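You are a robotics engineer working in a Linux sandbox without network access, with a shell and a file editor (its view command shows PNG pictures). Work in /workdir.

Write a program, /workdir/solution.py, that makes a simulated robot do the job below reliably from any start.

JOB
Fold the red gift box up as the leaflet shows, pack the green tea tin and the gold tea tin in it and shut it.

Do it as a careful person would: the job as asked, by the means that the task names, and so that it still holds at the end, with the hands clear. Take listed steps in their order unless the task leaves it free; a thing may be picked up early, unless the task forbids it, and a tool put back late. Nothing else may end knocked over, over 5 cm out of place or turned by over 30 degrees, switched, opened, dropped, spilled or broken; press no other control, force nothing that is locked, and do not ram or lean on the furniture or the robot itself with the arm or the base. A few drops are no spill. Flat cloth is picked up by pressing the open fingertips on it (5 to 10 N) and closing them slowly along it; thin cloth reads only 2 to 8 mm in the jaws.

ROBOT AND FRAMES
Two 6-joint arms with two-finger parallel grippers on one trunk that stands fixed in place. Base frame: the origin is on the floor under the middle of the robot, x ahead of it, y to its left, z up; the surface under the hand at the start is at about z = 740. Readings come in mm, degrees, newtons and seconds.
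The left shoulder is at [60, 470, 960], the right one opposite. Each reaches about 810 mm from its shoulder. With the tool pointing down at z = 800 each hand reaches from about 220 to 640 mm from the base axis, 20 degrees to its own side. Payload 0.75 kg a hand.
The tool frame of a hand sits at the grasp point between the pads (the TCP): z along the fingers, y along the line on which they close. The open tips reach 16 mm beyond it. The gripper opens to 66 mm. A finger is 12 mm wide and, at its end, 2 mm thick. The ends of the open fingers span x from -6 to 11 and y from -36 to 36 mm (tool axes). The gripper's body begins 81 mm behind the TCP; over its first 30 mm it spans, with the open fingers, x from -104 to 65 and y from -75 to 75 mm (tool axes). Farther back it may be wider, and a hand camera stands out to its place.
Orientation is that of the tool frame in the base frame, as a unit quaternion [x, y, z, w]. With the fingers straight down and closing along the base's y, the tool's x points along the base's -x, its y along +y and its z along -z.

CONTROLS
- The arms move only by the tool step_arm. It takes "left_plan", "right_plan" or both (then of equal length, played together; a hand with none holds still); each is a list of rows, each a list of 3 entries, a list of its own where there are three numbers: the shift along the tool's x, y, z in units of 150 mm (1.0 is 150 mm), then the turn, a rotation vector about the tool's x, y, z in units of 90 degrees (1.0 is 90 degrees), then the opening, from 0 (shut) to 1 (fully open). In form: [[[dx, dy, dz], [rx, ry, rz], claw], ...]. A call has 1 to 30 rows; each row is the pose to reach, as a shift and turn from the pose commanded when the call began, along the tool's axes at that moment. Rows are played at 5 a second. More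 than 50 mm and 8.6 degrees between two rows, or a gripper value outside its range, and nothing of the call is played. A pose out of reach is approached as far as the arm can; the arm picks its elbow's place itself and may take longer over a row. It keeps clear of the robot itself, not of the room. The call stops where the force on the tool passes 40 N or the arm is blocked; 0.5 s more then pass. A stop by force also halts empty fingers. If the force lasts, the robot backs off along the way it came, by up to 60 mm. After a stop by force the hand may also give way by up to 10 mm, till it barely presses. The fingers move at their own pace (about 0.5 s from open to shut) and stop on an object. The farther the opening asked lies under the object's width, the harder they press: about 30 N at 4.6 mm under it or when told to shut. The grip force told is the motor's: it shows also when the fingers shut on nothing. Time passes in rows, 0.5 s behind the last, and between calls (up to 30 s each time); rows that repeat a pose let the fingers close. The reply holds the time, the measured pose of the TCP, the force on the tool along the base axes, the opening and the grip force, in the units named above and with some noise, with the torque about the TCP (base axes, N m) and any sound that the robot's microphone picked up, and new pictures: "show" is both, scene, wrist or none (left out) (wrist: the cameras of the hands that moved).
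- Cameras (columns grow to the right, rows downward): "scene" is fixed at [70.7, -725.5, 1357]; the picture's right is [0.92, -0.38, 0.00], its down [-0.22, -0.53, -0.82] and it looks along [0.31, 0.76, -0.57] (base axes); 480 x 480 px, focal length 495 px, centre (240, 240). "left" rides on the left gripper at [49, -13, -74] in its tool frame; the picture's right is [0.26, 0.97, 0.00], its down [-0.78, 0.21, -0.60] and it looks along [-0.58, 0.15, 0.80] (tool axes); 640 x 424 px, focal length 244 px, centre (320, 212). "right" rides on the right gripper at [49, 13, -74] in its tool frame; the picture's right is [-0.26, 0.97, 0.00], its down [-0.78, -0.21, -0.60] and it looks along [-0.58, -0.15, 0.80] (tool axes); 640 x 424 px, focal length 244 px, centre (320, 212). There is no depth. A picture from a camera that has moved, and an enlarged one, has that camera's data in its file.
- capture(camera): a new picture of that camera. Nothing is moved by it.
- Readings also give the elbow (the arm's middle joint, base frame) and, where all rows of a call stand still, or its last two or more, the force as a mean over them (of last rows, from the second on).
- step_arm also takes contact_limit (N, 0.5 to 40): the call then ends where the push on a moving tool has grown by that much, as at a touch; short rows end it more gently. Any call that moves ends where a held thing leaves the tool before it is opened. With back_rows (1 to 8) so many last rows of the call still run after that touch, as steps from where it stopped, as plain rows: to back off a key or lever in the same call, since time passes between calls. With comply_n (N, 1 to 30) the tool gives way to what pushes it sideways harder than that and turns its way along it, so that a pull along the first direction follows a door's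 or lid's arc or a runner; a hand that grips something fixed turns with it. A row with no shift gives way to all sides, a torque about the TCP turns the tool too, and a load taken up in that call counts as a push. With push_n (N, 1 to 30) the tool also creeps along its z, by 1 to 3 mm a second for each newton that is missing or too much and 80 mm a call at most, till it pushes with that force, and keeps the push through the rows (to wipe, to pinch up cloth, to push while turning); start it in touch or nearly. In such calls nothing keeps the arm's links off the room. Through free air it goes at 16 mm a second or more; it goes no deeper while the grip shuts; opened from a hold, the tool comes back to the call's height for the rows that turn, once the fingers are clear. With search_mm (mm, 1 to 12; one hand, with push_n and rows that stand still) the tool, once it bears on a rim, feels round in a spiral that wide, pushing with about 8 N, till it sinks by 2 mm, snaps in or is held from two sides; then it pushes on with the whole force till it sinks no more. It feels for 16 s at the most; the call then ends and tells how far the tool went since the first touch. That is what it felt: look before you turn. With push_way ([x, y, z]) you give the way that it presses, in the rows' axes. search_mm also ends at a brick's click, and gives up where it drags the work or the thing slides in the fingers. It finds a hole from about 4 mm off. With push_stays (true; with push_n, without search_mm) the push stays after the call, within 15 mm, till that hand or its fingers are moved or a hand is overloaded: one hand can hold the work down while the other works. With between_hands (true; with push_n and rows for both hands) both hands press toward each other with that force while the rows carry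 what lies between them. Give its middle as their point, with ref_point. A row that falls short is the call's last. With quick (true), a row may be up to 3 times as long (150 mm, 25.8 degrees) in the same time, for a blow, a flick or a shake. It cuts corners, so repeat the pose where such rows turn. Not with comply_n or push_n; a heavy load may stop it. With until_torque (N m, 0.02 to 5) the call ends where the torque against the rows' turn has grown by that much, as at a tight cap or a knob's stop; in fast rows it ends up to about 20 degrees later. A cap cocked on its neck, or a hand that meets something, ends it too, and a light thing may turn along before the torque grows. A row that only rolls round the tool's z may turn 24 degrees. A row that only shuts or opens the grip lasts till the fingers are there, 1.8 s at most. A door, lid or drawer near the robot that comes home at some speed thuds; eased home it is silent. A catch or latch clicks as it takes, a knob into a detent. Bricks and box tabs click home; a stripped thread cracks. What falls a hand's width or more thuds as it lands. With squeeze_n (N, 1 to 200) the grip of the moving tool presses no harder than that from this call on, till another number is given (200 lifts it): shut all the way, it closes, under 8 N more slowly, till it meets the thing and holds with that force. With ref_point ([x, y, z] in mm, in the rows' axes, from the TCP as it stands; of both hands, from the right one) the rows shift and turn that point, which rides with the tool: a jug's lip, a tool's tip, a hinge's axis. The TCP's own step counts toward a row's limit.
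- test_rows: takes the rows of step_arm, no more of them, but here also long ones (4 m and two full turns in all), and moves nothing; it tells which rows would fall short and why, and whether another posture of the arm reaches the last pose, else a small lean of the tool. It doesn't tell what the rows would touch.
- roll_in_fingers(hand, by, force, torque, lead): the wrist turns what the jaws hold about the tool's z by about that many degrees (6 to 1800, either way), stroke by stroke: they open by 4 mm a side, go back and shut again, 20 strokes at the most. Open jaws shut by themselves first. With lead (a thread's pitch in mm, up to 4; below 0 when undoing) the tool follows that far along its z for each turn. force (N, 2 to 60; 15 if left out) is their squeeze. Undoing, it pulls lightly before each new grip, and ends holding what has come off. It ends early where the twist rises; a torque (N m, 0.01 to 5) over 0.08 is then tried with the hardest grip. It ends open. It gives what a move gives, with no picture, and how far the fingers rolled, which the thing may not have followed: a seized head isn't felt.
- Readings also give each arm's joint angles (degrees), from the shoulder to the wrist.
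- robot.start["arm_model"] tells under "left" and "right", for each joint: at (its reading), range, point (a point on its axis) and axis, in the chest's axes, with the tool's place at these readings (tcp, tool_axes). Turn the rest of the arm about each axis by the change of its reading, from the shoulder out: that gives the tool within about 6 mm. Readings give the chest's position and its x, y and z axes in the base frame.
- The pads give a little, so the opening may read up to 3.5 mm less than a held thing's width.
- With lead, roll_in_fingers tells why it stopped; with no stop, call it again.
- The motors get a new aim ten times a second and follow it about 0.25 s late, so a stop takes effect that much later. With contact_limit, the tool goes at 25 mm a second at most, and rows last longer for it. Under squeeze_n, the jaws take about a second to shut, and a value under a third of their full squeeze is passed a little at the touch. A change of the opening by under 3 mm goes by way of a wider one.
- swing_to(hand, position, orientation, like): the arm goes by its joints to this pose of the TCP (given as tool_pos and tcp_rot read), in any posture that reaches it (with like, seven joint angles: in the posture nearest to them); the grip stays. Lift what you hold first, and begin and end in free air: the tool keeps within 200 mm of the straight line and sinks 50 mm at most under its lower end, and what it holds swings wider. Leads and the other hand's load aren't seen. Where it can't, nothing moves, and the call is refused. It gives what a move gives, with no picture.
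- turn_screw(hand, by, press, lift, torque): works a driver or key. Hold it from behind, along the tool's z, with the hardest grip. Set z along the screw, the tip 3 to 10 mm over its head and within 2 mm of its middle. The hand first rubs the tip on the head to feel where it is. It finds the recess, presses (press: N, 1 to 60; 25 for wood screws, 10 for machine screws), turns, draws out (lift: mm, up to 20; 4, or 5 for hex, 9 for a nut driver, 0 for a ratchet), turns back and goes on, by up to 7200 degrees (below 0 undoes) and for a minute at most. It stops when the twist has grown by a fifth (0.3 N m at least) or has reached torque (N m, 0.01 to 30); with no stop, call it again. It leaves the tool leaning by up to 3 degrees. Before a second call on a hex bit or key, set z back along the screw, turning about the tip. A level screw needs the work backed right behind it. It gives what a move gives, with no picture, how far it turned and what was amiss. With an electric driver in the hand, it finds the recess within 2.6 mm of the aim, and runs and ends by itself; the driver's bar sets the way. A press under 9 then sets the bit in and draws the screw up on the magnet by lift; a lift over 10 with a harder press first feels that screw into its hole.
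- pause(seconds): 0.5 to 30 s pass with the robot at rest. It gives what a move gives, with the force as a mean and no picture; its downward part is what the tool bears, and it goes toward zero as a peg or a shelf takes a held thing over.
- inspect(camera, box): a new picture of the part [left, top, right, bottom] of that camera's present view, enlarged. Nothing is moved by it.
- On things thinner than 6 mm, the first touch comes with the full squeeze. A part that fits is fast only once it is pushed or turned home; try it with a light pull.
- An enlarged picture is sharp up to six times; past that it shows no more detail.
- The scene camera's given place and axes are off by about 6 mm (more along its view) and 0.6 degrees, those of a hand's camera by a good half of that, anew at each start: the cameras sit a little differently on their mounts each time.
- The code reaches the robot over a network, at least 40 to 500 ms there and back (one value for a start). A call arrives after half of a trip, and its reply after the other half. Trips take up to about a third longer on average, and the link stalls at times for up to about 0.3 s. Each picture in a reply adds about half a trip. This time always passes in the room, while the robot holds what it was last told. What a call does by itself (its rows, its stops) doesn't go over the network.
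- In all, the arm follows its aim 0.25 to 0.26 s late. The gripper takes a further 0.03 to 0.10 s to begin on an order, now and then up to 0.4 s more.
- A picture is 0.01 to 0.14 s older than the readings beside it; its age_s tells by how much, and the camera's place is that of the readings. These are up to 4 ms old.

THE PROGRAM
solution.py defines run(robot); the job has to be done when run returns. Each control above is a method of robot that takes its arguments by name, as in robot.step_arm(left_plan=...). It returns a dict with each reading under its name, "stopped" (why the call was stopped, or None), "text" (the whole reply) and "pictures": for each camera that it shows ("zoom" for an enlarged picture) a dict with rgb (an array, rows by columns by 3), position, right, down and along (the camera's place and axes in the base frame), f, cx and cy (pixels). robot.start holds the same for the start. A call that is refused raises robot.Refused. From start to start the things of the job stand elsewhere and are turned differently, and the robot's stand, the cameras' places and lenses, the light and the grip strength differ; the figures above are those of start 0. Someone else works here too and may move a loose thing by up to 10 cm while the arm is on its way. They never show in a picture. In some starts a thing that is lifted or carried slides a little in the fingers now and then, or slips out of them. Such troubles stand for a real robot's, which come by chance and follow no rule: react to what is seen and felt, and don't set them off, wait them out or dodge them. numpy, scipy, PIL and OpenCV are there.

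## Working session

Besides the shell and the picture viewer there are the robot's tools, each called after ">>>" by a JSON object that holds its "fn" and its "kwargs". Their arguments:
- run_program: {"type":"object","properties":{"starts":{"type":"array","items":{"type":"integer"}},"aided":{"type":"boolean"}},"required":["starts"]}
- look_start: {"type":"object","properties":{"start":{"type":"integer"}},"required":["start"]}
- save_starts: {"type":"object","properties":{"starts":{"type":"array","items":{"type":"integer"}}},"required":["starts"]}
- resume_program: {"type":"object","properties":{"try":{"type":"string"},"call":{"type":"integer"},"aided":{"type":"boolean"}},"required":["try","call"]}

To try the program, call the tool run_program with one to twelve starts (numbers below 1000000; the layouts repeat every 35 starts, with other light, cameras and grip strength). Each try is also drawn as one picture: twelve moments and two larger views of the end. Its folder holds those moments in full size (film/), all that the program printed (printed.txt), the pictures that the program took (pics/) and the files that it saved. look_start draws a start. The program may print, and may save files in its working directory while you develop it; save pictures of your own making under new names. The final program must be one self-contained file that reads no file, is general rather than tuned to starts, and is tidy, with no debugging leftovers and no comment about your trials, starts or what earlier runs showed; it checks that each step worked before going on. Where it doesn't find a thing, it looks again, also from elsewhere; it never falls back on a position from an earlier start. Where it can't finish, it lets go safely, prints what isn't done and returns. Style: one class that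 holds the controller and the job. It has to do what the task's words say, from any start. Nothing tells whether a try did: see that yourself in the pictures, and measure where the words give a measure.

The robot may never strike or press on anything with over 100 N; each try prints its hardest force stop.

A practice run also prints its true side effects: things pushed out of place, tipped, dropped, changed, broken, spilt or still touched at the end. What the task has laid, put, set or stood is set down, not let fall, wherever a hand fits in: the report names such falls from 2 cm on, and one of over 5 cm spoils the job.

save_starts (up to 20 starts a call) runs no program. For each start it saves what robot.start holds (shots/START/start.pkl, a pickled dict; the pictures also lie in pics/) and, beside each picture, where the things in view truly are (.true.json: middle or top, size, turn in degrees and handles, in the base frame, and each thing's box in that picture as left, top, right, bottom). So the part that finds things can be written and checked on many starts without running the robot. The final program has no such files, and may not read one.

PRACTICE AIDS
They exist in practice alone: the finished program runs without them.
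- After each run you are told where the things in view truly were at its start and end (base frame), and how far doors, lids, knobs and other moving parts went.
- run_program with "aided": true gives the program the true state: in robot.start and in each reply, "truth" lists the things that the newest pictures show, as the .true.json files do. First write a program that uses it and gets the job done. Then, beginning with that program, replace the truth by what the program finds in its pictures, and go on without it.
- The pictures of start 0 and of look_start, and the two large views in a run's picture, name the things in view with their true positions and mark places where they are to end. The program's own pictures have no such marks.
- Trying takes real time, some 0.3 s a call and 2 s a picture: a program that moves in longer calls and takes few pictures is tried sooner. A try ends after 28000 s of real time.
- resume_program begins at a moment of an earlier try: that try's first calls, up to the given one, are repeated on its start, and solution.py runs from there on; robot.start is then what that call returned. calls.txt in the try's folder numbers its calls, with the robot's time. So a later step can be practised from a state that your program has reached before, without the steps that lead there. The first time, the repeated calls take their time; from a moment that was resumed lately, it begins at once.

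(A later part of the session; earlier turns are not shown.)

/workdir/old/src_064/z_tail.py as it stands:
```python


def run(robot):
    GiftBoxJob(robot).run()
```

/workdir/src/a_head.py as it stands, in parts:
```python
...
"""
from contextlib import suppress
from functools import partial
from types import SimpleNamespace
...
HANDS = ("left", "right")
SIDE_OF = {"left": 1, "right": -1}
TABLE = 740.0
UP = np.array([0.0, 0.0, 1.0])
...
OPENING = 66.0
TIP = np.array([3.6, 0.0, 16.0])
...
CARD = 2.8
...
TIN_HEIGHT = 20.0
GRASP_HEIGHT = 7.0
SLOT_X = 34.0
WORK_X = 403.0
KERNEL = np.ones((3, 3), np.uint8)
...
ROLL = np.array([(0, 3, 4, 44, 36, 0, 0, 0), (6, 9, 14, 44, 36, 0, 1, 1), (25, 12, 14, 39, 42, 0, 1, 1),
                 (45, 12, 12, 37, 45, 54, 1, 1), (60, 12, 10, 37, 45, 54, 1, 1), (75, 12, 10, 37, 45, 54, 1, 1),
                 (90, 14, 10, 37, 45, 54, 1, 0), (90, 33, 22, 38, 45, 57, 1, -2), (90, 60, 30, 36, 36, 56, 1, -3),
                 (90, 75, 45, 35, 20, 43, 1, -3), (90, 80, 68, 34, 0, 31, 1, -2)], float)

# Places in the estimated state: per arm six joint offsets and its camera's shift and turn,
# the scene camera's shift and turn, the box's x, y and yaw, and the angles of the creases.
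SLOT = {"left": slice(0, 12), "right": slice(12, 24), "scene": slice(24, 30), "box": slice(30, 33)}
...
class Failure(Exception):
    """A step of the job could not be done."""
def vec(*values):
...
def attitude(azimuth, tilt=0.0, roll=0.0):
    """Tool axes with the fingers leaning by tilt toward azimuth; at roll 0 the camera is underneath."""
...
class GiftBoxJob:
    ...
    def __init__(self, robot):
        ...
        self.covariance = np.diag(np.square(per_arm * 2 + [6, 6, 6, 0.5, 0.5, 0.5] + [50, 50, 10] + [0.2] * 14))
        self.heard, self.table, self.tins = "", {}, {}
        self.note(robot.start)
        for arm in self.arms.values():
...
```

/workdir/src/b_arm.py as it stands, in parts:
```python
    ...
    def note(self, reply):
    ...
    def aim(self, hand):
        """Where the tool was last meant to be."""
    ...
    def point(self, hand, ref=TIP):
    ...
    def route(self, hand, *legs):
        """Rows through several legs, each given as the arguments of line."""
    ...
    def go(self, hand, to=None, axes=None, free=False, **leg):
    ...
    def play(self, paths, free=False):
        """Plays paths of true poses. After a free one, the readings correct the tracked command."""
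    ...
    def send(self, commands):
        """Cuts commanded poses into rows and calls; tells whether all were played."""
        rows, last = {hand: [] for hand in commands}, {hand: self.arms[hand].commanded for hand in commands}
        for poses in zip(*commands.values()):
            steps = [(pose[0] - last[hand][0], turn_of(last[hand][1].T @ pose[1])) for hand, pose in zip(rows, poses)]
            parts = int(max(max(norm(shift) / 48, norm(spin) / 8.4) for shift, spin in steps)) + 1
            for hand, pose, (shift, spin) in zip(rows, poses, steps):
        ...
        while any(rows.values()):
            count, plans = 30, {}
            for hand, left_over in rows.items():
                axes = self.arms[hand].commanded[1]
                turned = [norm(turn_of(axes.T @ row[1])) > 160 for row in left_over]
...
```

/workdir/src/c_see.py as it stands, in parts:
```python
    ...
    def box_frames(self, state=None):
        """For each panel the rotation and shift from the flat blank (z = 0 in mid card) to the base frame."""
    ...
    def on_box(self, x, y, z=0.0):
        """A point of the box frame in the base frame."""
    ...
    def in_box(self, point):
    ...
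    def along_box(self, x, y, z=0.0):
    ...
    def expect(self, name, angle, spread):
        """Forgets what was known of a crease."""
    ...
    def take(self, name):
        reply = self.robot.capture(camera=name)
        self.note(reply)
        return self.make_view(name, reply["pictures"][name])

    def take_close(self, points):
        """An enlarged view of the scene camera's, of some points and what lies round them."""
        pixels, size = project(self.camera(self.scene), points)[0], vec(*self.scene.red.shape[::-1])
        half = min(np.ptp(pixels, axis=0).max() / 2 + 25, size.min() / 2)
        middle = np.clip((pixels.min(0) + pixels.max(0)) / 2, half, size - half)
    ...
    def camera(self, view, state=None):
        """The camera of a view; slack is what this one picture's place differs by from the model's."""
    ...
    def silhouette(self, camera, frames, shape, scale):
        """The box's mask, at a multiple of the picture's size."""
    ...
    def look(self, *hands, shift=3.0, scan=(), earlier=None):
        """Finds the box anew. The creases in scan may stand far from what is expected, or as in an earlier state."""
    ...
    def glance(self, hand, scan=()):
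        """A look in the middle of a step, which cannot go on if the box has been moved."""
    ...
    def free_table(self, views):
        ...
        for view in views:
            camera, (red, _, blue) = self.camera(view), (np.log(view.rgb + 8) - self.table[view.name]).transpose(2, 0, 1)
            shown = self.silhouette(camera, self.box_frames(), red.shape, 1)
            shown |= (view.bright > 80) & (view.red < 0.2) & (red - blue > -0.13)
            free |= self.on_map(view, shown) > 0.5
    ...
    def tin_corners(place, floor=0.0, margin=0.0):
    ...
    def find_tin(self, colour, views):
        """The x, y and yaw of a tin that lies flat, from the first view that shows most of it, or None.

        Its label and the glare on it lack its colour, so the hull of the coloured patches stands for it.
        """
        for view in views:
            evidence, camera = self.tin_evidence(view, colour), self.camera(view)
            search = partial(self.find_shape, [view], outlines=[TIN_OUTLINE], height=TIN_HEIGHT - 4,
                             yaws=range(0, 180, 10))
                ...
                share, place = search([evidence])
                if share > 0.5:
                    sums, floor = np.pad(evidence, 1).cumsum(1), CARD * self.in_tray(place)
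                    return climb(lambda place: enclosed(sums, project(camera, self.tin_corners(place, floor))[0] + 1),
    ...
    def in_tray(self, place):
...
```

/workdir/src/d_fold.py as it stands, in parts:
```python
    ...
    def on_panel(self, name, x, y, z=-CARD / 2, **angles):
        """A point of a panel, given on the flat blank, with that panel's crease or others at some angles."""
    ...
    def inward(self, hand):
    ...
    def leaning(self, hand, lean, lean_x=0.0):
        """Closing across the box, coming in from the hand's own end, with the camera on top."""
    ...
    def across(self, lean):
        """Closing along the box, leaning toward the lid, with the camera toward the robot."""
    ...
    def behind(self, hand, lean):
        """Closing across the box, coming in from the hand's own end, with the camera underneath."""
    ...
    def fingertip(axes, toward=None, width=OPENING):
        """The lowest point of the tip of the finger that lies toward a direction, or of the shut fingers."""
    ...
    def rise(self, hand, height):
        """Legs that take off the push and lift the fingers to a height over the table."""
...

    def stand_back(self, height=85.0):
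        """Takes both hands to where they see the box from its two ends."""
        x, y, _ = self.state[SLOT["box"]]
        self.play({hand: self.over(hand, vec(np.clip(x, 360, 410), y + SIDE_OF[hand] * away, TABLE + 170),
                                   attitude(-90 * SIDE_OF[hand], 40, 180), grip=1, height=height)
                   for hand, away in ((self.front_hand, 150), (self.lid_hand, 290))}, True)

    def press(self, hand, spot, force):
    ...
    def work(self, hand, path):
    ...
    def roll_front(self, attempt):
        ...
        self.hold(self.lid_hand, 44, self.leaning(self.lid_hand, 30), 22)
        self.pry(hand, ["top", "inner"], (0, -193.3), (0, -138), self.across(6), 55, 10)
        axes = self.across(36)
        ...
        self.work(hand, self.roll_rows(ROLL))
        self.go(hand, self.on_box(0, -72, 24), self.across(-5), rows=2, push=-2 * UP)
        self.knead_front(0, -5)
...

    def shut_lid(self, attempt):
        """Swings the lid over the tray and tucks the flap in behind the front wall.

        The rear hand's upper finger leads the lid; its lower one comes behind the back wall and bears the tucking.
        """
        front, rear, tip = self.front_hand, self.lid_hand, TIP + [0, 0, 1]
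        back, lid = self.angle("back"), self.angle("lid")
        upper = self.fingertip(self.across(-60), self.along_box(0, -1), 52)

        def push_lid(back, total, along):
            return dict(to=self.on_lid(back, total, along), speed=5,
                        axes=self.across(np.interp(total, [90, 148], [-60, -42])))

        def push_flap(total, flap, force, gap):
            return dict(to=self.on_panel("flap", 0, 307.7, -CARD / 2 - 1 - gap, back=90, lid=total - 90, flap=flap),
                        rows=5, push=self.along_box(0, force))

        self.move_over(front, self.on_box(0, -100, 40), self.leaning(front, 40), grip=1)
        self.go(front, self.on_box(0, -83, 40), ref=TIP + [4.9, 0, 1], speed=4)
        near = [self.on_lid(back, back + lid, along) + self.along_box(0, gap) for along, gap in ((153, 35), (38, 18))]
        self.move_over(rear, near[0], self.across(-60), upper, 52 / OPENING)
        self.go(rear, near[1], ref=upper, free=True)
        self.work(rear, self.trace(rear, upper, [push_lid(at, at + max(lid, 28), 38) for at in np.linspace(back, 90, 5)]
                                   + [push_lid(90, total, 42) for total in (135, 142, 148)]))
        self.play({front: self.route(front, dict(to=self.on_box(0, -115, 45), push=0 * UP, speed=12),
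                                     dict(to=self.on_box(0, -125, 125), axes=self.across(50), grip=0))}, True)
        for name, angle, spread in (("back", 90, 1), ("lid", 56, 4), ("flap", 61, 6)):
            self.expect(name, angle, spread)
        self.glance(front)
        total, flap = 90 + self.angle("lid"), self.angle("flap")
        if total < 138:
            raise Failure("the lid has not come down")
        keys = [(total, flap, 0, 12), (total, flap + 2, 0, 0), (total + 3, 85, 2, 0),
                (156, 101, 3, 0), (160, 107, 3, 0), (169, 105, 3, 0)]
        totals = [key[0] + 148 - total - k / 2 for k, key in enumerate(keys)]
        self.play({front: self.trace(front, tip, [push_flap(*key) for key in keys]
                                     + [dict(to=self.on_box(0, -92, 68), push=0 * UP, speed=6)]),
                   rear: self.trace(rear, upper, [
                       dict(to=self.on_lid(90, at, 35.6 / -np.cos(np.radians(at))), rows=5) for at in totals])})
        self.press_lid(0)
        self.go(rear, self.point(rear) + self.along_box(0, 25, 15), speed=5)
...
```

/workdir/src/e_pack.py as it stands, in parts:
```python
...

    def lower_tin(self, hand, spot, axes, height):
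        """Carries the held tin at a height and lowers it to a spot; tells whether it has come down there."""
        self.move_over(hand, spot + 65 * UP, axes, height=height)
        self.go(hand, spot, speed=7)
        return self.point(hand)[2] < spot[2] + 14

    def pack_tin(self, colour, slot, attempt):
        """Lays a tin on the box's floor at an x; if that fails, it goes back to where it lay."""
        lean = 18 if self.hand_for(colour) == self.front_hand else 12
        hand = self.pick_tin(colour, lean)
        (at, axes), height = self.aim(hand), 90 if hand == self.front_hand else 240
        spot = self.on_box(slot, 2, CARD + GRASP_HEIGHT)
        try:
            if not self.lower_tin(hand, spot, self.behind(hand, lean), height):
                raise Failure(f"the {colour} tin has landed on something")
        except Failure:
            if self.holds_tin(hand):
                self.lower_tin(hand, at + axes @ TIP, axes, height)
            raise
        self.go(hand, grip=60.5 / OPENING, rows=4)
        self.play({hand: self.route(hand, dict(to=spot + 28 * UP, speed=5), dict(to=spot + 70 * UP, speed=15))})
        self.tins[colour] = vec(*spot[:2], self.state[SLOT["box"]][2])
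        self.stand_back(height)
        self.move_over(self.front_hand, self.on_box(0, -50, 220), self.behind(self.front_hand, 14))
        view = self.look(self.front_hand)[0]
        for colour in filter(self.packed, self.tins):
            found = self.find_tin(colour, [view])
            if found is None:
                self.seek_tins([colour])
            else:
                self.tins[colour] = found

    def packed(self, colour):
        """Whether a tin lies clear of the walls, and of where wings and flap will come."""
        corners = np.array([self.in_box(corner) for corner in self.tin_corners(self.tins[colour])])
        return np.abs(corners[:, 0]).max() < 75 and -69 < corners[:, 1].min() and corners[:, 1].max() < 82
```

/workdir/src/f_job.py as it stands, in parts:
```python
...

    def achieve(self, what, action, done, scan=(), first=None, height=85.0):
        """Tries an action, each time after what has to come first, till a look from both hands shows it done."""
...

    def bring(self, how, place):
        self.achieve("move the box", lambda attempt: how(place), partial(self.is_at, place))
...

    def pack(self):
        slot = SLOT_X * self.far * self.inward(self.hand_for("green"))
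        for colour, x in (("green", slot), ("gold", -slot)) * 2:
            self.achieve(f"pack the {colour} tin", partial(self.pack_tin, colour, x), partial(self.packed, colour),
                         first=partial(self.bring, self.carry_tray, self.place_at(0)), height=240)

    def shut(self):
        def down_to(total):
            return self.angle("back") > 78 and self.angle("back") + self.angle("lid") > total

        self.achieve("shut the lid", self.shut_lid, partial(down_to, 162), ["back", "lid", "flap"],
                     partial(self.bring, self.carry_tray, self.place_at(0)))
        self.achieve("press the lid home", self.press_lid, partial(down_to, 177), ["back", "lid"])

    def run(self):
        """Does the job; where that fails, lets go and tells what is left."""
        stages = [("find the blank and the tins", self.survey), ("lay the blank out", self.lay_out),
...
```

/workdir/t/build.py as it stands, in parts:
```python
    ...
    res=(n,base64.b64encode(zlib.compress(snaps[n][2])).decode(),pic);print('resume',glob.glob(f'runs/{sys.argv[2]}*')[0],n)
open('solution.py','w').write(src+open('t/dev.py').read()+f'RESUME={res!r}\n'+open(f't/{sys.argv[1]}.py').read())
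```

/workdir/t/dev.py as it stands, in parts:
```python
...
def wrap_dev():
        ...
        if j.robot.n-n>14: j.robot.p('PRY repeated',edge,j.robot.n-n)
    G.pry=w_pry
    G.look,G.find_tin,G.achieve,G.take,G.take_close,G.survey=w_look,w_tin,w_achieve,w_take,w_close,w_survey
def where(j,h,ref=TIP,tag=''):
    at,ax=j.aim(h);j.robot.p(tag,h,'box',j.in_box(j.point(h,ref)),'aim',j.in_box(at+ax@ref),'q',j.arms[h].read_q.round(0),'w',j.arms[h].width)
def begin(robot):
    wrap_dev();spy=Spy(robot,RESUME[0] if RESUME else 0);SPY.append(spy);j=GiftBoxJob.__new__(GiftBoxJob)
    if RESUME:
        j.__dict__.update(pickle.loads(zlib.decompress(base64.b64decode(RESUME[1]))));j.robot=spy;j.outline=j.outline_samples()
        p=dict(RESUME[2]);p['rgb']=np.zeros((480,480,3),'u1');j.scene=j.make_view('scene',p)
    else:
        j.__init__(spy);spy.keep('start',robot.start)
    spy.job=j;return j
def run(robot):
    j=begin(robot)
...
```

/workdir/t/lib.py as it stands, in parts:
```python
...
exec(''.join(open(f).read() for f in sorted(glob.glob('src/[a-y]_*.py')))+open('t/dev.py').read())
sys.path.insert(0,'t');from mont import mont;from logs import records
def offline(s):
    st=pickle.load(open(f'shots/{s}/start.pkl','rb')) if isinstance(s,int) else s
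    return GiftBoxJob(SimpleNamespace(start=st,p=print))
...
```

```bash
cd /workdir; cat > t/e1.py <<'E'
exec(open('t/ed.py').read())
sub(A,'''from contextlib import suppress
''','''import re
from contextlib import suppress
''')
sub(A,'''        self.heard, self.table, self.tins = "", {}, {}
''','''        self.heard, self.table, self.tins, self.stowed, self.fallen = "", {}, {}, {}, None
''')
sub(A,'''
# Places in the estimated state''','''
# The tuck of the flap. Each key: the lid's angle to the table, the flap's angle, and the push on the flap.
TUCK = np.array([(149, 85, 2), (156, 101, 3), (160, 107, 3), (169, 105, 3)], float)

# Places in the estimated state''')
sub(A,'''GRASP_HEIGHT = 7.0
''','''GRASP_HEIGHT = 7.0
RELEASE_HEIGHT = 13.5
''')
sub(B,'''        """Cuts commanded poses into rows and calls; tells whether all were played."""
''','''        """Cuts commanded poses into rows and calls; tells whether all were played.

        A call also stops where card slides from between fingers that are not shut; its rest is then sent again.
        """
''')
sub(B,'''            count, plans = 30, {}
            for hand, left_over in rows.items():
''','''            count, plans, unplayed = 30, {}, dict(rows)
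            for hand, left_over in rows.items():
''')
sub(B,'''            self.note(reply)
            if reply["stopped"] or''','''            self.note(reply)
            slid = re.search(r"row (\\d+) \\((\\w+) hand\\): the held thing left", reply["text"])
            if slid and unplayed[slid[2]][int(slid[1]) - 1][2] > 0:
                for hand in rows:
                    self.arms[hand].commanded, self.arms[hand].in_step = self.arms[hand].read_pose, False
                return self.send({hand: poses[int(slid[1]) - 1:] for hand, poses in unplayed.items()})
            if reply["stopped"] or''')
sub(C,'''            camera, (red, _, blue) = self.camera(view), (np.log(view.rgb + 8) - self.table[view.name]).transpose(2, 0, 1)
            shown = self.silhouette(camera, self.box_frames(), red.shape, 1)
''','''            red, _, blue = (np.log(view.rgb + 8) - self.table[view.name]).transpose(2, 0, 1)
            shown = self.silhouette(self.camera(view), self.box_frames(), red.shape, 1)
''')
sub(C,'''        Its label and the glare on it lack its colour, so the hull of the coloured patches stands for it.
        """
''','''        Its label and the glare on it lack its colour, so the hull of the coloured patches stands for it.
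        What lies far beyond the place where it was last seen is something else.
        """
        farthest = max(abs(self.tins[colour][1]), 330) + 130 if colour in self.tins else np.inf
''')
sub(C,'''                if share > 0.5:
''','''                if share > 0.5 and abs(place[1]) < farthest:
''')
sub(D,'''    def stand_back(self, height=85.0):
        """Takes both hands to where they see the box from its two ends."""
        x, y, _ = self.state[SLOT["box"]]
        self.play({hand: self.over(hand, vec(np.clip(x, 360, 410), y + SIDE_OF[hand] * away, TABLE + 170),
                                   attitude(-90 * SIDE_OF[hand], 40, 180), grip=1, height=height)
                   for hand, away in ((self.front_hand, 150), (self.lid_hand, 290))}, True)
''','''    def stand_back(self, over_lid=85.0):
        """Takes both hands to where they see the box from its two ends; the lid's hand crosses at a height."""
        x, y, _ = self.state[SLOT["box"]]
        self.play({hand: self.over(hand, vec(np.clip(x, 360, 410), y + SIDE_OF[hand] * away, TABLE + 170),
                                   attitude(-90 * SIDE_OF[hand], 40, 180), grip=1, height=height)
                   for hand, away, height in ((self.front_hand, 150, 85), (self.lid_hand, 290, over_lid))}, True)
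''')
cut(D,'''        self.pry(hand, ["top", "inner"], (0, -193.3)''','''        self.go(hand, self.on_box(0, -72, 24)''','''        if self.angle("front") < 25:
            self.pry(hand, ["top", "inner"], (0, -193.3), (0, -138), self.across(6), 55, 10)
            axes = self.across(36)
            tip = self.fingertip(axes)
            self.move_over(hand, self.on_box(0, -204, 10), axes, tip, 0, 50)
            self.play({hand: self.trace(hand, tip, [dict(to=self.on_box(0, -201, 3), speed=4),
                                                    dict(to=self.on_box(0, -186, 3), speed=5)])})
            rows = self.roll_rows(ROLL)
        else:
            rows = self.roll_rows(ROLL[3:])
            at, axes, grip, _ = rows[0]
            self.move_over(hand, at + self.along_box(0, -20), axes, 0 * TIP, grip, 130)
        self.work(hand, rows)
''')
cut(D,'''    def shut_lid(self, attempt):''',None,'''    def shut_lid(self, attempt):
        """Swings the lid over the tray and tucks the flap in behind the front wall.

        The rear hand's upper finger leads the lid; its lower one comes behind the back wall and bears the tucking.
        """
        front, rear, tip = self.front_hand, self.lid_hand, TIP + [0, 0, 1]
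        back, lid = self.angle("back"), min(self.angle("lid"), 44)
        led_to = max(148, back + self.angle("lid"))
        upper = self.fingertip(self.across(-60), self.along_box(0, -1), 52)

        def push_lid(back, total, rows=1):
            along = 38 if total < 130 else min(42, 35.6 / -np.cos(np.radians(total)))
            return dict(to=self.on_lid(back, total, along), speed=5, rows=rows,
                        axes=self.across(np.interp(total, [90, 148], [-60, -42])))

        def push_flap(total, flap, force, gap=0):
            return dict(to=self.on_panel("flap", 0, 307.7, -CARD / 2 - 1 - gap, back=90, lid=total - 90, flap=flap),
                        rows=5, push=self.along_box(0, force))

        self.move_over(front, self.on_box(0, -100, 40), self.leaning(front, 40), grip=1)
        self.go(front, self.on_box(0, -83, 40), ref=TIP + [4.9, 0, 1], speed=4)
        near = [self.on_lid(back, back + lid, along) + self.along_box(0, gap) for along, gap in ((153, 35), (38, 18))]
        self.move_over(rear, near[0], self.across(-60), upper, 52 / OPENING)
        self.go(rear, near[1], ref=upper, free=True)
        self.work(rear, self.trace(rear, upper, [push_lid(at, at + max(lid, 28)) for at in np.linspace(back, 90, 5)]
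                                   + [push_lid(90, total) for total in (135, 142, led_to)]))
        self.play({front: self.route(front, dict(to=self.on_box(0, -115, 45), push=0 * UP, speed=12),
                                     dict(to=self.on_box(0, -125, 125), axes=self.across(50), grip=0))}, True)
        for name, angle, spread in (("back", 90, 1), ("lid", led_to - 92, 4), ("flap", 61, 6)):
            self.expect(name, angle, spread)
        self.glance(front)
        total, flap = 90 + self.angle("lid"), self.angle("flap")
        if total < 138:
            raise Failure("the lid has not come down")
        keys = [(total, flap, 0, 12), (total, flap + 2, 0), *np.maximum(TUCK, [total + 3, flap, 0])]
        self.play({front: self.trace(front, tip, [push_flap(*key) for key in keys]
                                     + [dict(to=self.on_box(0, -92, 68), push=0 * UP, speed=6)]),
                   rear: self.trace(rear, upper, [push_lid(90, key[0] + led_to - total - k / 2, 5)
                                                  for k, key in enumerate(keys)])})
        self.press_lid(0)
        self.go(rear, self.point(rear) + self.along_box(0, 25, 15), speed=5)

    def press_lid(self, attempt):
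        """Presses the lid home, stepwise in case something blocks it, and gives its creases time to set."""
        hand = self.front_hand
        self.move_over(hand, self.on_box(0, -48, 100), self.across(50), grip=0, height=110)
        for height in (82, 72, 62):
            self.go(hand, self.on_box(0, -48, height), speed=4)
            if self.point(hand)[2] > TABLE + height + 10:
                raise Failure("the lid is blocked")
        self.play({hand: self.press(hand, self.on_box(0, -48, 52), 5 + 3 * attempt)})
        self.robot.pause(seconds=10)
        self.play({hand: self.route(hand, *self.rise(hand, 100))})
        for name, angle in (("back", 88), ("lid", 92), ("flap", 88)):
            self.expect(name, angle, 4)
''')
cut(E,'''    def lower_tin(self''',None,'''    def lower_tin(self, hand, spot, axes, height):
        """Carries the held tin at a height and lowers it to a spot; tells whether it has come down there."""
        self.move_over(hand, vec(*spot[:2], TABLE + min(height, 75)), axes, height=height)
        self.go(hand, spot, speed=7, rows=2)
        return self.point(hand)[2] < spot[2] + 10

    def pack_tin(self, colour, slot, attempt):
        """Lays a tin on the box's floor at an x; if that fails, it goes back to where it lay."""
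        self.fallen, lean = None, 18 if self.hand_for(colour) == self.front_hand else 12
        hand = self.pick_tin(colour, lean)
        (at, axes), spot = self.aim(hand), self.on_box(slot, 2, RELEASE_HEIGHT)
        height = 18 if self.in_tray(self.tins[colour]) else 90 if hand == self.front_hand else 240
        try:
            if not self.lower_tin(hand, spot, self.behind(hand, lean), height):
                raise Failure(f"the {colour} tin has landed on something")
        except Failure:
            if self.holds_tin(hand):
                self.lower_tin(hand, at + axes @ TIP, axes, height)
            else:
                self.fallen = colour
            raise
        self.go(hand, grip=60.5 / OPENING, rows=4)
        self.play({hand: self.route(hand, dict(to=spot + 24 * UP, speed=5), dict(to=spot + 66 * UP, speed=15))})
        self.tins[colour] = vec(*spot[:2], self.state[SLOT["box"]][2])

    def look_into_tray(self, colour):
        """Notes the corners of the tins in the tray; looks from more places if this or an earlier one does not show."""
        hand, expected, self.stowed = self.front_hand, {colour, *self.stowed}, {}
        for x, y in ((0, -58), (-70, -58), (50, -90)):
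            self.move_over(hand, self.on_box(x * self.far, y, 220), self.behind(hand, 14))
            view = self.look(hand)[0]
            for colour in self.tins.keys() - self.stowed.keys():
                found = self.find_tin(colour, [view])
                if found is not None and self.in_tray(found):
                    self.tins[colour] = found
                    self.stowed[colour] = np.array([self.in_box(corner) for corner in self.tin_corners(found)])
            if self.stowed.keys() >= expected:
                break
        self.stand_back()

    def packed(self, colour):
        """Whether a tin has been set down in the tray, clear of the walls and of where wings and flap will come."""
        if colour not in self.stowed or colour == self.fallen:
            return False
        x, y, _ = self.stowed[colour].T
        return np.abs(x).max() < 75 and -69 < y.min() and y.max() < 82
''')
cut(F,'''    def achieve(self''','''    def bring(self''','''    def achieve(self, what, action, done, scan=(), first=None, then=None, over_lid=85.0):
        """Tries an action, each time between what has to come first and then, till a look shows it done."""
        for attempt in range(4):
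            if done():
                return
            if first:
                first()
            earlier = self.state.copy()
            try:
                action(min(attempt, 2))
                self.stand_back(over_lid)
            except Failure as trouble:
                print(f"Could not {what} at this try: {trouble}.")
                for way_back in (self.withdraw, partial(self.stand_back, over_lid)):
                    with suppress(Failure):
                        way_back()
            self.look(*HANDS, scan=scan, earlier=earlier)
            if then:
                then()
        if not done():
            raise Failure(f"could not {what}")

''')
cut(F,'''    def pack(self):''','''    def run(self):''','''    def pack(self):
        slot = SLOT_X * self.far * self.inward(self.hand_for("green"))
        for colour, x in (("green", slot), ("gold", -slot)) * 2:
            self.achieve(f"pack the {colour} tin", partial(self.pack_tin, colour, x), partial(self.packed, colour),
                         first=partial(self.bring, self.carry_tray, self.place_at(0)),
                         then=partial(self.look_into_tray, colour), over_lid=240)

    def shut(self):
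        def down_to(total):
            return self.angle("back") > 78 and self.angle("back") + self.angle("lid") > total

        self.bring(self.carry_tray, self.place_at(0))
        self.achieve("shut the lid", lambda attempt: (self.press_lid if down_to(173) else self.shut_lid)(attempt),
                     partial(down_to, 177), ["back", "lid", "flap"])

''')
E
python3 t/e1.py; grep -n "stand_back(" src/*.py; cat t/q.py | head -40
```

```text
src/d_fold.py:59:    def stand_back(self, over_lid=85.0):
src/e_pack.py:44:                    self.stand_back(250)
src/e_pack.py:125:        self.stand_back()
src/f_job.py:82:                self.stand_back(over_lid)
exec(open('t/dry2.py').read())
for L in (map(int,sys.argv[1:]) if sys.argv[1:] else range(35)):
    j=dry_job(L,check=False);t0={c:v.copy() for c,v in j.tins.items()};j.pan=(999,'')
    r=whole(j,j.lay_out);print(L,'y',j.work_y,*[(j.tins[c]-t0[c]).round() for c in t0 if norm(j.tins[c]-t0[c])>1],r[:10] if r[0]=='o' else r,f'pan {j.pan[0]:.0f}',j.pan[1][:22]*int(j.pan[0]<40),end=' || ');j.rm=j.q5=(99,'');j.rows=[];j.pan=(999,'')
    W=L in(24,9,32)
    if r.startswith('ok'): r=whole(j,*([j.fold_tray,j.fold_lid] if W else [lambda:j.bring(j.drag_blank,j.place_at(0))]),j.pack,*[j.shut]*W)
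    print(r[:10] if r[0]=='o' else r,f'q5 {j.q5[0]:.0f} pan {j.pan[0]:.0f}',j.pan[1][:30]*int(j.pan[0]<40),flush=True)
```

```bash
cd /workdir; python3 - <<'E'
exec(open('t/ed.py').read())
sub(E,'''            for colour in self.tins.keys() - self.stowed.keys():
                found = self.find_tin(colour, [view])
                if found is not None and self.in_tray(found):
                    self.tins[colour] = found
                    self.stowed[colour] = np.array([self.in_box(corner) for corner in self.tin_corners(found)])
''','''            for sought in self.tins.keys() - self.stowed.keys():
                found = self.find_tin(sought, [view])
                if found is not None and self.in_tray(found):
                    self.tins[sought] = found
                    self.stowed[sought] = np.array([self.in_box(corner) for corner in self.tin_corners(found)])
''')
sub('t/dev.py','''    G.pry=w_pry
''','''    G.pry=w_pry
    pick,lower,tray,go=G.pick_tin,G.lower_tin,G.look_into_tray,G.go
    def w_pick(j,*a):
        h=pick(j,*a);j.robot.p('   pick z',round(j.point(h)[2]-TABLE,1),'w',j.arms[h].width);return h
    def w_lower(j,h,*a):
        r=lower(j,h,*a);j.robot.p('   lowered',j.in_box(j.point(h)),'w',j.arms[h].width);return r
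    def w_tray(j,c):
        tray(j,c);j.robot.p('   STOWED',*[f'{k} x{v[:,0].min():.0f}..{v[:,0].max():.0f} y{v[:,1].min():.0f}..{v[:,1].max():.0f}' for k,v in j.stowed.items()])
    def w_go(j,h,*a,**k):
        go(j,h,*a,**k)
        if sys._getframe(1).f_code.co_name=='press_lid': j.robot.p('   press',round(j.point(h)[2]-a[0][2],1))
    G.pick_tin,G.lower_tin,G.look_into_tray,G.go=w_pick,w_lower,w_tray,w_go
''')
sub('t/dev.py','''    else:
        j.__init__(spy)''','''        j.__dict__.setdefault('stowed',{});j.__dict__.setdefault('fallen',None)
    else:
        j.__init__(spy)''')
E
cat > t/x40.py <<'E'
def tuck_probe(j,splits=(20,25,27)):
    play=j.play
    def w(paths,free=False):
        if sys._getframe(1).f_code.co_name=='shut_lid' and len(paths)==2:
            a=0
            for b in splits:
                play({h:p[a:b] for h,p in paths.items()});a=b
                rep(j,j.front_hand,TIP+[0,0,1],f'tuck {b}');j.robot.truth={};j.take(j.front_hand);j.take('scene')
                B,A,T=truth_of({'truth':list(j.robot.truth.values())});j.robot.p('  mid',B,{k:A.get(k) for k in('back','lid','flap','top')})
            return play({h:p[a:] or p[-1:] for h,p in paths.items()})
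        return play(paths,free)
    j.play=w
def experiment(j):
    j.look(*HANDS,shift=10)
    j.pack()
    j.robot.snap('packed')
    tuck_probe(j)
    try: j.shut()
    finally: del j.play
E
sed -i 's/if k not in(.robot.,.outline.,.scene.)/if k not in("robot","outline","scene","play")/' t/dev.py; python3 t/q.py 17 9 2>&1 | tail -5; python3 t/build.py x40 064_start17 216
```

```text
17 y 30 ok room 22 pan 134  || ok room 10 q5 14 pan 61 
9 y 0 [ 0.  0. 25.] ok room 19 pan 86  || ok room 7  q5 17 pan 47 
resume runs/064_start17 216
```

>>> {"fn": "resume_program", "kwargs": {"try": "064_start17", "call": 216, "aided": true}}

```text
start 17: the program ran to its end; ended at 894 s after 86 calls; force stops 0; side effects: none; picture: runs/065_start17/film.png
truly, at the start (base frame, mm): red gift box middle [421.0, 61.0, 741.0], turned -176.0 degrees; green tea tin middle [358.0, 330.0, 750.0], turned 93.0 degrees; red gift box inside top [421.0, 60.0, 743.0], turned -176.0 degrees; gold tea tin middle [437.0, -423.0, 750.0], turned -29.0 degrees; red gift box right lid wing middle [333.0, -160.0, 741.0], turned to 0.0 degrees (shut 90.0, open 0.0); red gift box lid middle [435.0, -150.0, 741.0], turned to 0.0 degrees (shut 90.0, open 0.0); red gift box right front ear middle [301.0, 161.0, 741.0], turned to -0.0 degrees (shut 90.0, open 0.0); red gift box lid flap middle [442.0, -248.0, 741.0], turned to 0.0 degrees (shut 90.0, open 0.0); red gift box right side middle [308.0, 54.0, 741.0], turned to -0.0 degrees (shut 90.0, open 0.0); red gift box front wall middle [414.0, 169.0, 741.0], turned to -0.0 degrees (shut 90.0, open 0.0); red gift box wall top middle [412.0, 199.0, 741.0], turned to -0.0 degrees (shut 90.0, open 0.0); red gift box right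 back ear middle [315.0, -54.0, 741.0], turned to 0.0 degrees (shut 90.0, open 0.0); red gift box back wall middle [428.0, -47.0, 741.0], turned to -0.0 degrees (shut 90.0, open 0.0); red gift box inner wall middle [410.0, 229.0, 741.0], turned to -0.0 degrees (shut 90.0, open 0.0); red gift box left lid wing middle [537.0, -146.0, 741.0], turned to 0.0 degrees (shut 90.0, open 0.0); red gift box left front ear middle [527.0, 176.0, 741.0], turned to -0.0 degrees (shut 90.0, open 0.0)
truly, at the end (base frame, mm): red gift box middle [406.0, 1.0, 741.0], turned -180.0 degrees; red gift box wall top middle [406.0, 79.0, 795.0], turned to 81.5 degrees (shut 90.0, open 0.0); red gift box front wall middle [406.0, 83.0, 768.0], turned to 89.5 degrees (shut 90.0, open 0.0); red gift box inner wall middle [406.0, 76.0, 769.0], turned to 97.6 degrees (shut 90.0, open 0.0); red gift box lid flap middle [406.0, 71.0, 766.0], turned to 85.1 degrees (shut 90.0, open 0.0); red gift box lid middle [406.0, -6.0, 791.0], turned to 94.7 degrees (shut 90.0, open 0.0); red gift box left lid wing middle [485.0, -3.0, 771.0], turned to 99.7 degrees (shut 90.0, open 0.0); red gift box right lid wing middle [327.0, -4.0, 771.0], turned to 98.5 degrees (shut 90.0, open 0.0); red gift box left side middle [492.0, 1.0, 768.0], turned to 90.7 degrees (shut 90.0, open 0.0); red gift box right side middle [320.0, 0.0, 768.0], turned to 89.7 degrees (shut 90.0, open 0.0); red gift box back wall middle [407.0, -82.0, 768.0], turned to 87.8 degrees (shut 90.0, open 0.0); dotted back panel middle [470.0, -570.0, 812.0], turned 0.0 degrees; gift box leaflet middle [758.0, 64.0, 873.0], turned -88.0 degrees; upright middle [605.0, -645.0, 829.0], turned -90.0 degrees; front sign middle [335.0, -675.0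, 764.0], turned -90.0 degrees
truly, parts that move: red gift box right lid wing turns from 90 (shut) to 0 (open) degrees: 0 at the start, 0 to 172 on the way, 98.5 at the end; red gift box lid turns from 90 (shut) to 0 (open) degrees: 0 at the start, -0.2 to 94.7 on the way, 94.7 at the end; red gift box right front ear turns from 90 (shut) to 0 (open) degrees: -0 at the start, -55.9 to 162.7 on the way, 89.7 at the end; red gift box lid flap turns from 90 (shut) to 0 (open) degrees: 0 at the start, 0 to 115.5 on the way, 85.1 at the end; red gift box right side turns from 90 (shut) to 0 (open) degrees: -0 at the start, -0 to 155.4 on the way, 89.7 at the end; red gift box front wall turns from 90 (shut) to 0 (open) degrees: -0 at the start, -0.1 to 90.5 on the way, 89.5 at the end; red gift box wall top turns from 90 (shut) to 0 (open) degrees: -0 at the start, -0 to 97.8 on the way, 81.5 at the end; red gift box right back ear turns from 90 (shut) to 0 (open) degrees: 0 at the start, -60.9 to 161.9 on the way, 89.5 at the end
```

```bash
cd /workdir; cut -c1-200 runs/065_start17/out.txt
```

```text
[219]    T [404.0, 4.0, -180.0, 0] s+=91 s-=91 fe+=90 fe-=90 front=90 top=81 inner=98 back=37 lid=23 w+=99 w-=100 flap=59 | err [-1.3 -2.4 -0.9] 
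[219] SNAP pack the green tin #0 t=0
[221]    TIN green [358.0, 330.0, 750.0] 93.0 0 err [ 0.  -0.8  0. ] 
[223]    TIN green [358.0, 330.0, 750.0] 93.0 0 err [1.  0.5 1.5] 
[226]    pick z 8.0 w 55.5
[228]    lowered [-34.8   1.9  12.9] w 55.5
[235]    T [411.0, 6.0, 178.0, 0] s+=91 s-=91 fe+=90 fe-=90 front=90 top=81 inner=98 back=37 lid=22 w+=99 w-=100 flap=59 | err [-1.5 -2.3 -0.4] lid=3
[239]    T [411.0, 6.0, 178.0, 0] s+=91 s-=91 fe+=90 fe-=90 be-=91 front=90 top=81 inner=98 lid=22 w+=99 w-=100 flap=59 | err [-0.6 -1.7  0.1] be-=3 lid=4
[239]    TIN green [440.0, 4.0, 753.0] -2.0 0 err [ 0.  -4.2  0. ] 
[239]    TIN gold [437.0, -423.0, 750.0] -29.0 0 err None TIN MISS
[241]    STOWED green x-58..-2 y-56..64
[241] SNAP move the box #0 t=733
[249]    T [406.0, 2.0, -180.0, 0] s+=91 s-=91 fe+=90 fe-=90 front=90 top=81 inner=98 back=36 lid=22 w+=99 w-=100 flap=59 | err [-0.8 -2.2 -0.5] lid=4
[249] SNAP pack the gold tin #0 t=749
[251]    TIN gold [437.0, -423.0, 750.0] -29.0 0 err [-1.8  0.5  0. ] 
[253]    TIN gold [437.0, -423.0, 750.0] -29.0 0 err [-2.  -0.5  0.5] 
[256]    pick z 6.5 w 55.2
[259]    lowered [33.9  3.2 10.9] w 55.2
[266]    T [404.0, 2.0, -180.0, 0] s+=89 s-=91 fe+=90 fe-=90 front=90 top=82 inner=98 back=36 lid=22 w+=99 w-=100 flap=59 | err [-0.9 -1.8 -0.7] s+=3 lid=5
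[270]    T [404.0, 2.0, -180.0, 0] s+=89 s-=91 fe+=90 fe-=90 be+=92 front=90 top=82 inner=98 lid=22 w+=99 w-=100 flap=59 | err [-0.4 -1.6 -0.3] lid=5
[270]    TIN green [443.0, 3.0, 753.0] 1.0 0 err [ 0.8 -4.8  0. ] 
[270]    TIN gold [371.0, -4.0, 753.0] -1.0 0 err [ 0.  -4.2 -0.5] 
[272]    STOWED green x-70..-11 y-59..63 gold x3..62 y-52..69
[272] SNAP packed t=820
[272] SNAP shut the lid #0 t=820
[280]    T [405.0, 3.0, -180.0, 0] s+=89 s-=91 be+=92 be-=91 front=90 top=82 inner=98 back=90 lid=53 w+=99 w-=100 flap=59 | err [-0.5 -1.8 -0.2] be-=3
[281] tuck 20 tip [ -0.5 -63.9 100. ] miss [-0.6  1.2  2.2] other [-2.4  1.3  1. ] F [-0.9 -2.4  4.6] w 0.0
[283]   mid [406.0, 4.0, -180.0, 0] {'back': 85.8, 'lid': 69.8, 'flap': 94.5, 'top': 81.5}
[284] tuck 25 tip [ -0.7 -64.2  89.5] miss [-0.7  1.4  2.5] other [-2.8  1.1  1.3] F [-1.5 -2.2  4.7] w 0.0
[286]   mid [406.0, 3.0, -180.0, 0] {'back': 85.6, 'lid': 73.7, 'flap': 98.9, 'top': 81.5}
[287] tuck 27 tip [ -0.6 -65.5  80.6] miss [-0.6  1.7  3. ] other [-2.8  0.8  1.2] F [-2.3 -1.3  4.9] w 0.0
[289]   mid [406.0, 2.0, -180.0, 0] {'back': 86.1, 'lid': 76.7, 'flap': 98.3, 'top': 81.5}
[292]    press -0.8
[293]    press -0.3
[294]    press 0.9
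[302]    T [406.0, 1.0, -180.0, 0] s+=90 s-=91 be+=90 front=90 top=82 inner=98 back=88 lid=95 w+=98 w-=100 flap=85 | err [-0.2 -1.1  0.1] lid=-3
[302] SNAP end t=891
[302] cpu 14.010304391
```

```bash
cd /workdir; python3 - <<'E'
exec(open('t/ed.py').read())
sub(A,'[(149, 85, 2), (156, 101, 3), (160, 107, 3), (169, 105, 3)]','[(149, 90, 3), (156, 111, 4), (160, 118, 4), (169, 114, 4)]')
sub(A,'RELEASE_HEIGHT = 13.5','RELEASE_HEIGHT = 15.0')
E
cat > t/x41.py <<'E'
def tuck_probe(j,splits=(20,25,27)):
    play=j.play
    def w(paths,free=False):
        if sys._getframe(1).f_code.co_name=='shut_lid' and len(paths)==2:
            a=0
            for b in splits:
                play({h:p[a:b] for h,p in paths.items()});a=b
                rep(j,j.front_hand,TIP+[0,0,1],f'tuck {b}');j.robot.truth={};j.take(j.front_hand);j.take('scene')
                B,A,T=truth_of({'truth':list(j.robot.truth.values())});j.robot.p('  mid',B,{k:A.get(k) for k in('back','lid','flap','top')})
            return play({h:p[a:] or p[-1:] for h,p in paths.items()})
        return play(paths,free)
    j.play=w
def experiment(j):
    global TUCK
    j.look(*HANDS,shift=10)
    G=GiftBoxJob;lower=G.lower_tin;dropped=[]
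    def drop(j,hand,spot,axes,height):
        if height>20 and hand not in dropped:
            dropped.append(hand);j.move_over(hand,vec(*spot[:2],TABLE+75),axes,height=height)
            j.go(hand,grip=1,rows=4);j.go(hand,grip=0,rows=4);raise Failure('dropped on purpose')
        return lower(j,hand,spot,axes,height)
    G.lower_tin=drop
    j.pack()
    tuck_probe(j,(27,))
    good=TUCK;shut=G.shut_lid
    def weak(j,attempt):
        global TUCK
        TUCK=good-[0,20,1] if attempt==0 else good
        shut(j,attempt)
    G.shut_lid=weak
    j.shut()
E
python3 t/build.py x41 064_start17 216
```

```text
resume runs/064_start17 216
```

>>> {"fn": "resume_program", "kwargs": {"try": "064_start17", "call": 216, "aided": true}}

```text
start 17: the program ran to its end; ended at 1205 s after 197 calls; force stops 0; side effects: gift gold tin was dropped, not set down; gift green tin was dropped, not set down; green tea tin was let fall 5 cm into its place; gold tea tin was let fall 6 cm into its place; picture: runs/066_start17/film.png
truly, at the start (base frame, mm): red gift box middle [421.0, 61.0, 741.0], turned -176.0 degrees; green tea tin middle [358.0, 330.0, 750.0], turned 93.0 degrees; red gift box inside top [421.0, 60.0, 743.0], turned -176.0 degrees; gold tea tin middle [437.0, -423.0, 750.0], turned -29.0 degrees; red gift box right lid wing middle [333.0, -160.0, 741.0], turned to 0.0 degrees (shut 90.0, open 0.0); red gift box lid middle [435.0, -150.0, 741.0], turned to 0.0 degrees (shut 90.0, open 0.0); red gift box right front ear middle [301.0, 161.0, 741.0], turned to -0.0 degrees (shut 90.0, open 0.0); red gift box lid flap middle [442.0, -248.0, 741.0], turned to 0.0 degrees (shut 90.0, open 0.0); red gift box right side middle [308.0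, 54.0, 741.0], turned to -0.0 degrees (shut 90.0, open 0.0); red gift box front wall middle [414.0, 169.0, 741.0], turned to -0.0 degrees (shut 90.0, open 0.0); red gift box wall top middle [412.0, 199.0, 741.0], turned to -0.0 degrees (shut 90.0, open 0.0); red gift box right back ear middle [315.0, -54.0, 741.0], turned to 0.0 degrees (shut 90.0, open 0.0); red gift box back wall middle [428.0, -47.0, 741.0], turned to -0.0 degrees (shut 90.0, open 0.0); red gift box inner wall middle [410.0, 229.0, 741.0], turned to -0.0 degrees (shut 90.0, open 0.0); red gift box left lid wing middle [537.0, -146.0, 741.0], turned to 0.0 degrees (shut 90.0, open 0.0); red gift box left front ear middle [527.0, 176.0, 741.0], turned to -0.0 degrees (shut 90.0, open 0.0)
truly, at the end (base frame, mm): red gift box middle [425.0, -12.0, 741.0], turned -178.0 degrees; green tea tin middle [454.0, -14.0, 753.0], turned 0.0 degrees; red gift box inside top [425.0, -14.0, 743.0], turned -178.0 degrees; gold tea tin middle [392.0, -26.0, 753.0], turned 2.0 degrees; red gift box wall top middle [423.0, 66.0, 795.0], turned to 82.0 degrees (shut 90.0, open 0.0); red gift box front wall middle [423.0, 69.0, 768.0], turned to 89.5 degrees (shut 90.0, open 0.0); red gift box inner wall middle [423.0, 62.0, 769.0], turned to 97.1 degrees (shut 90.0, open 0.0); red gift box lid middle [428.0, -104.0, 856.0], turned to 55.6 degrees (shut 90.0, open 0.0); red gift box lid flap middle [427.0, -77.0, 951.0], turned to -6.6 degrees (shut 90.0, open 0.0); red gift box right side middle [339.0, -15.0, 768.0], turned to 91.0 degrees (shut 90.0, open 0.0); red gift box left side middle [512.0, -10.0, 768.0], turned to 90.2 degrees (shut 90.0, open 0.0); red gift box right lid wing middle [348.0, -86.0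, 853.0], turned to 97.4 degrees (shut 90.0, open 0.0); red gift box back wall middle [428.0, -110.0, 762.0], turned to 51.8 degrees (shut 90.0, open 0.0); red gift box right back ear middle [371.0, -92.0, 767.0], turned to 89.6 degrees (shut 90.0, open 0.0); red gift box left back ear middle [485.0, -89.0, 768.0], turned to 88.7 degrees (shut 90.0, open 0.0); dotted back panel middle [470.0, -570.0, 812.0], turned 0.0 degrees
truly, parts that move: red gift box right lid wing turns from 90 (shut) to 0 (open) degrees: 0 at the start, 0 to 99.3 on the way, 97.4 at the end; red gift box lid turns from 90 (shut) to 0 (open) degrees: 0 at the start, 0 to 90.4 on the way, 55.6 at the end; red gift box right front ear turns from 90 (shut) to 0 (open) degrees: -0 at the start, -0 to -0 on the way, -0 at the end; red gift box lid flap turns from 90 (shut) to 0 (open) degrees: 0 at the start, -49.9 to 97.1 on the way, -6.6 at the end; red gift box right side turns from 90 (shut) to 0 (open) degrees: -0 at the start, -0 to 91.1 on the way, 91 at the end; red gift box front wall turns from 90 (shut) to 0 (open) degrees: -0 at the start, -0 to 90.2 on the way, 89.5 at the end; red gift box wall top turns from 90 (shut) to 0 (open) degrees: -0 at the start, -0 to 82 on the way, 82 at the end; red gift box right back ear turns from 90 (shut) to 0 (open) degrees: 0 at the start, 0 to 93 on the way, 89.6 at the end
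Could not pack the green tin at this try: dropped on purpose.
Could not pack the gold tin at this try: dropped on purpose.
Could not pack the gold tin at this try: a finger has landed on the gold tin.
```

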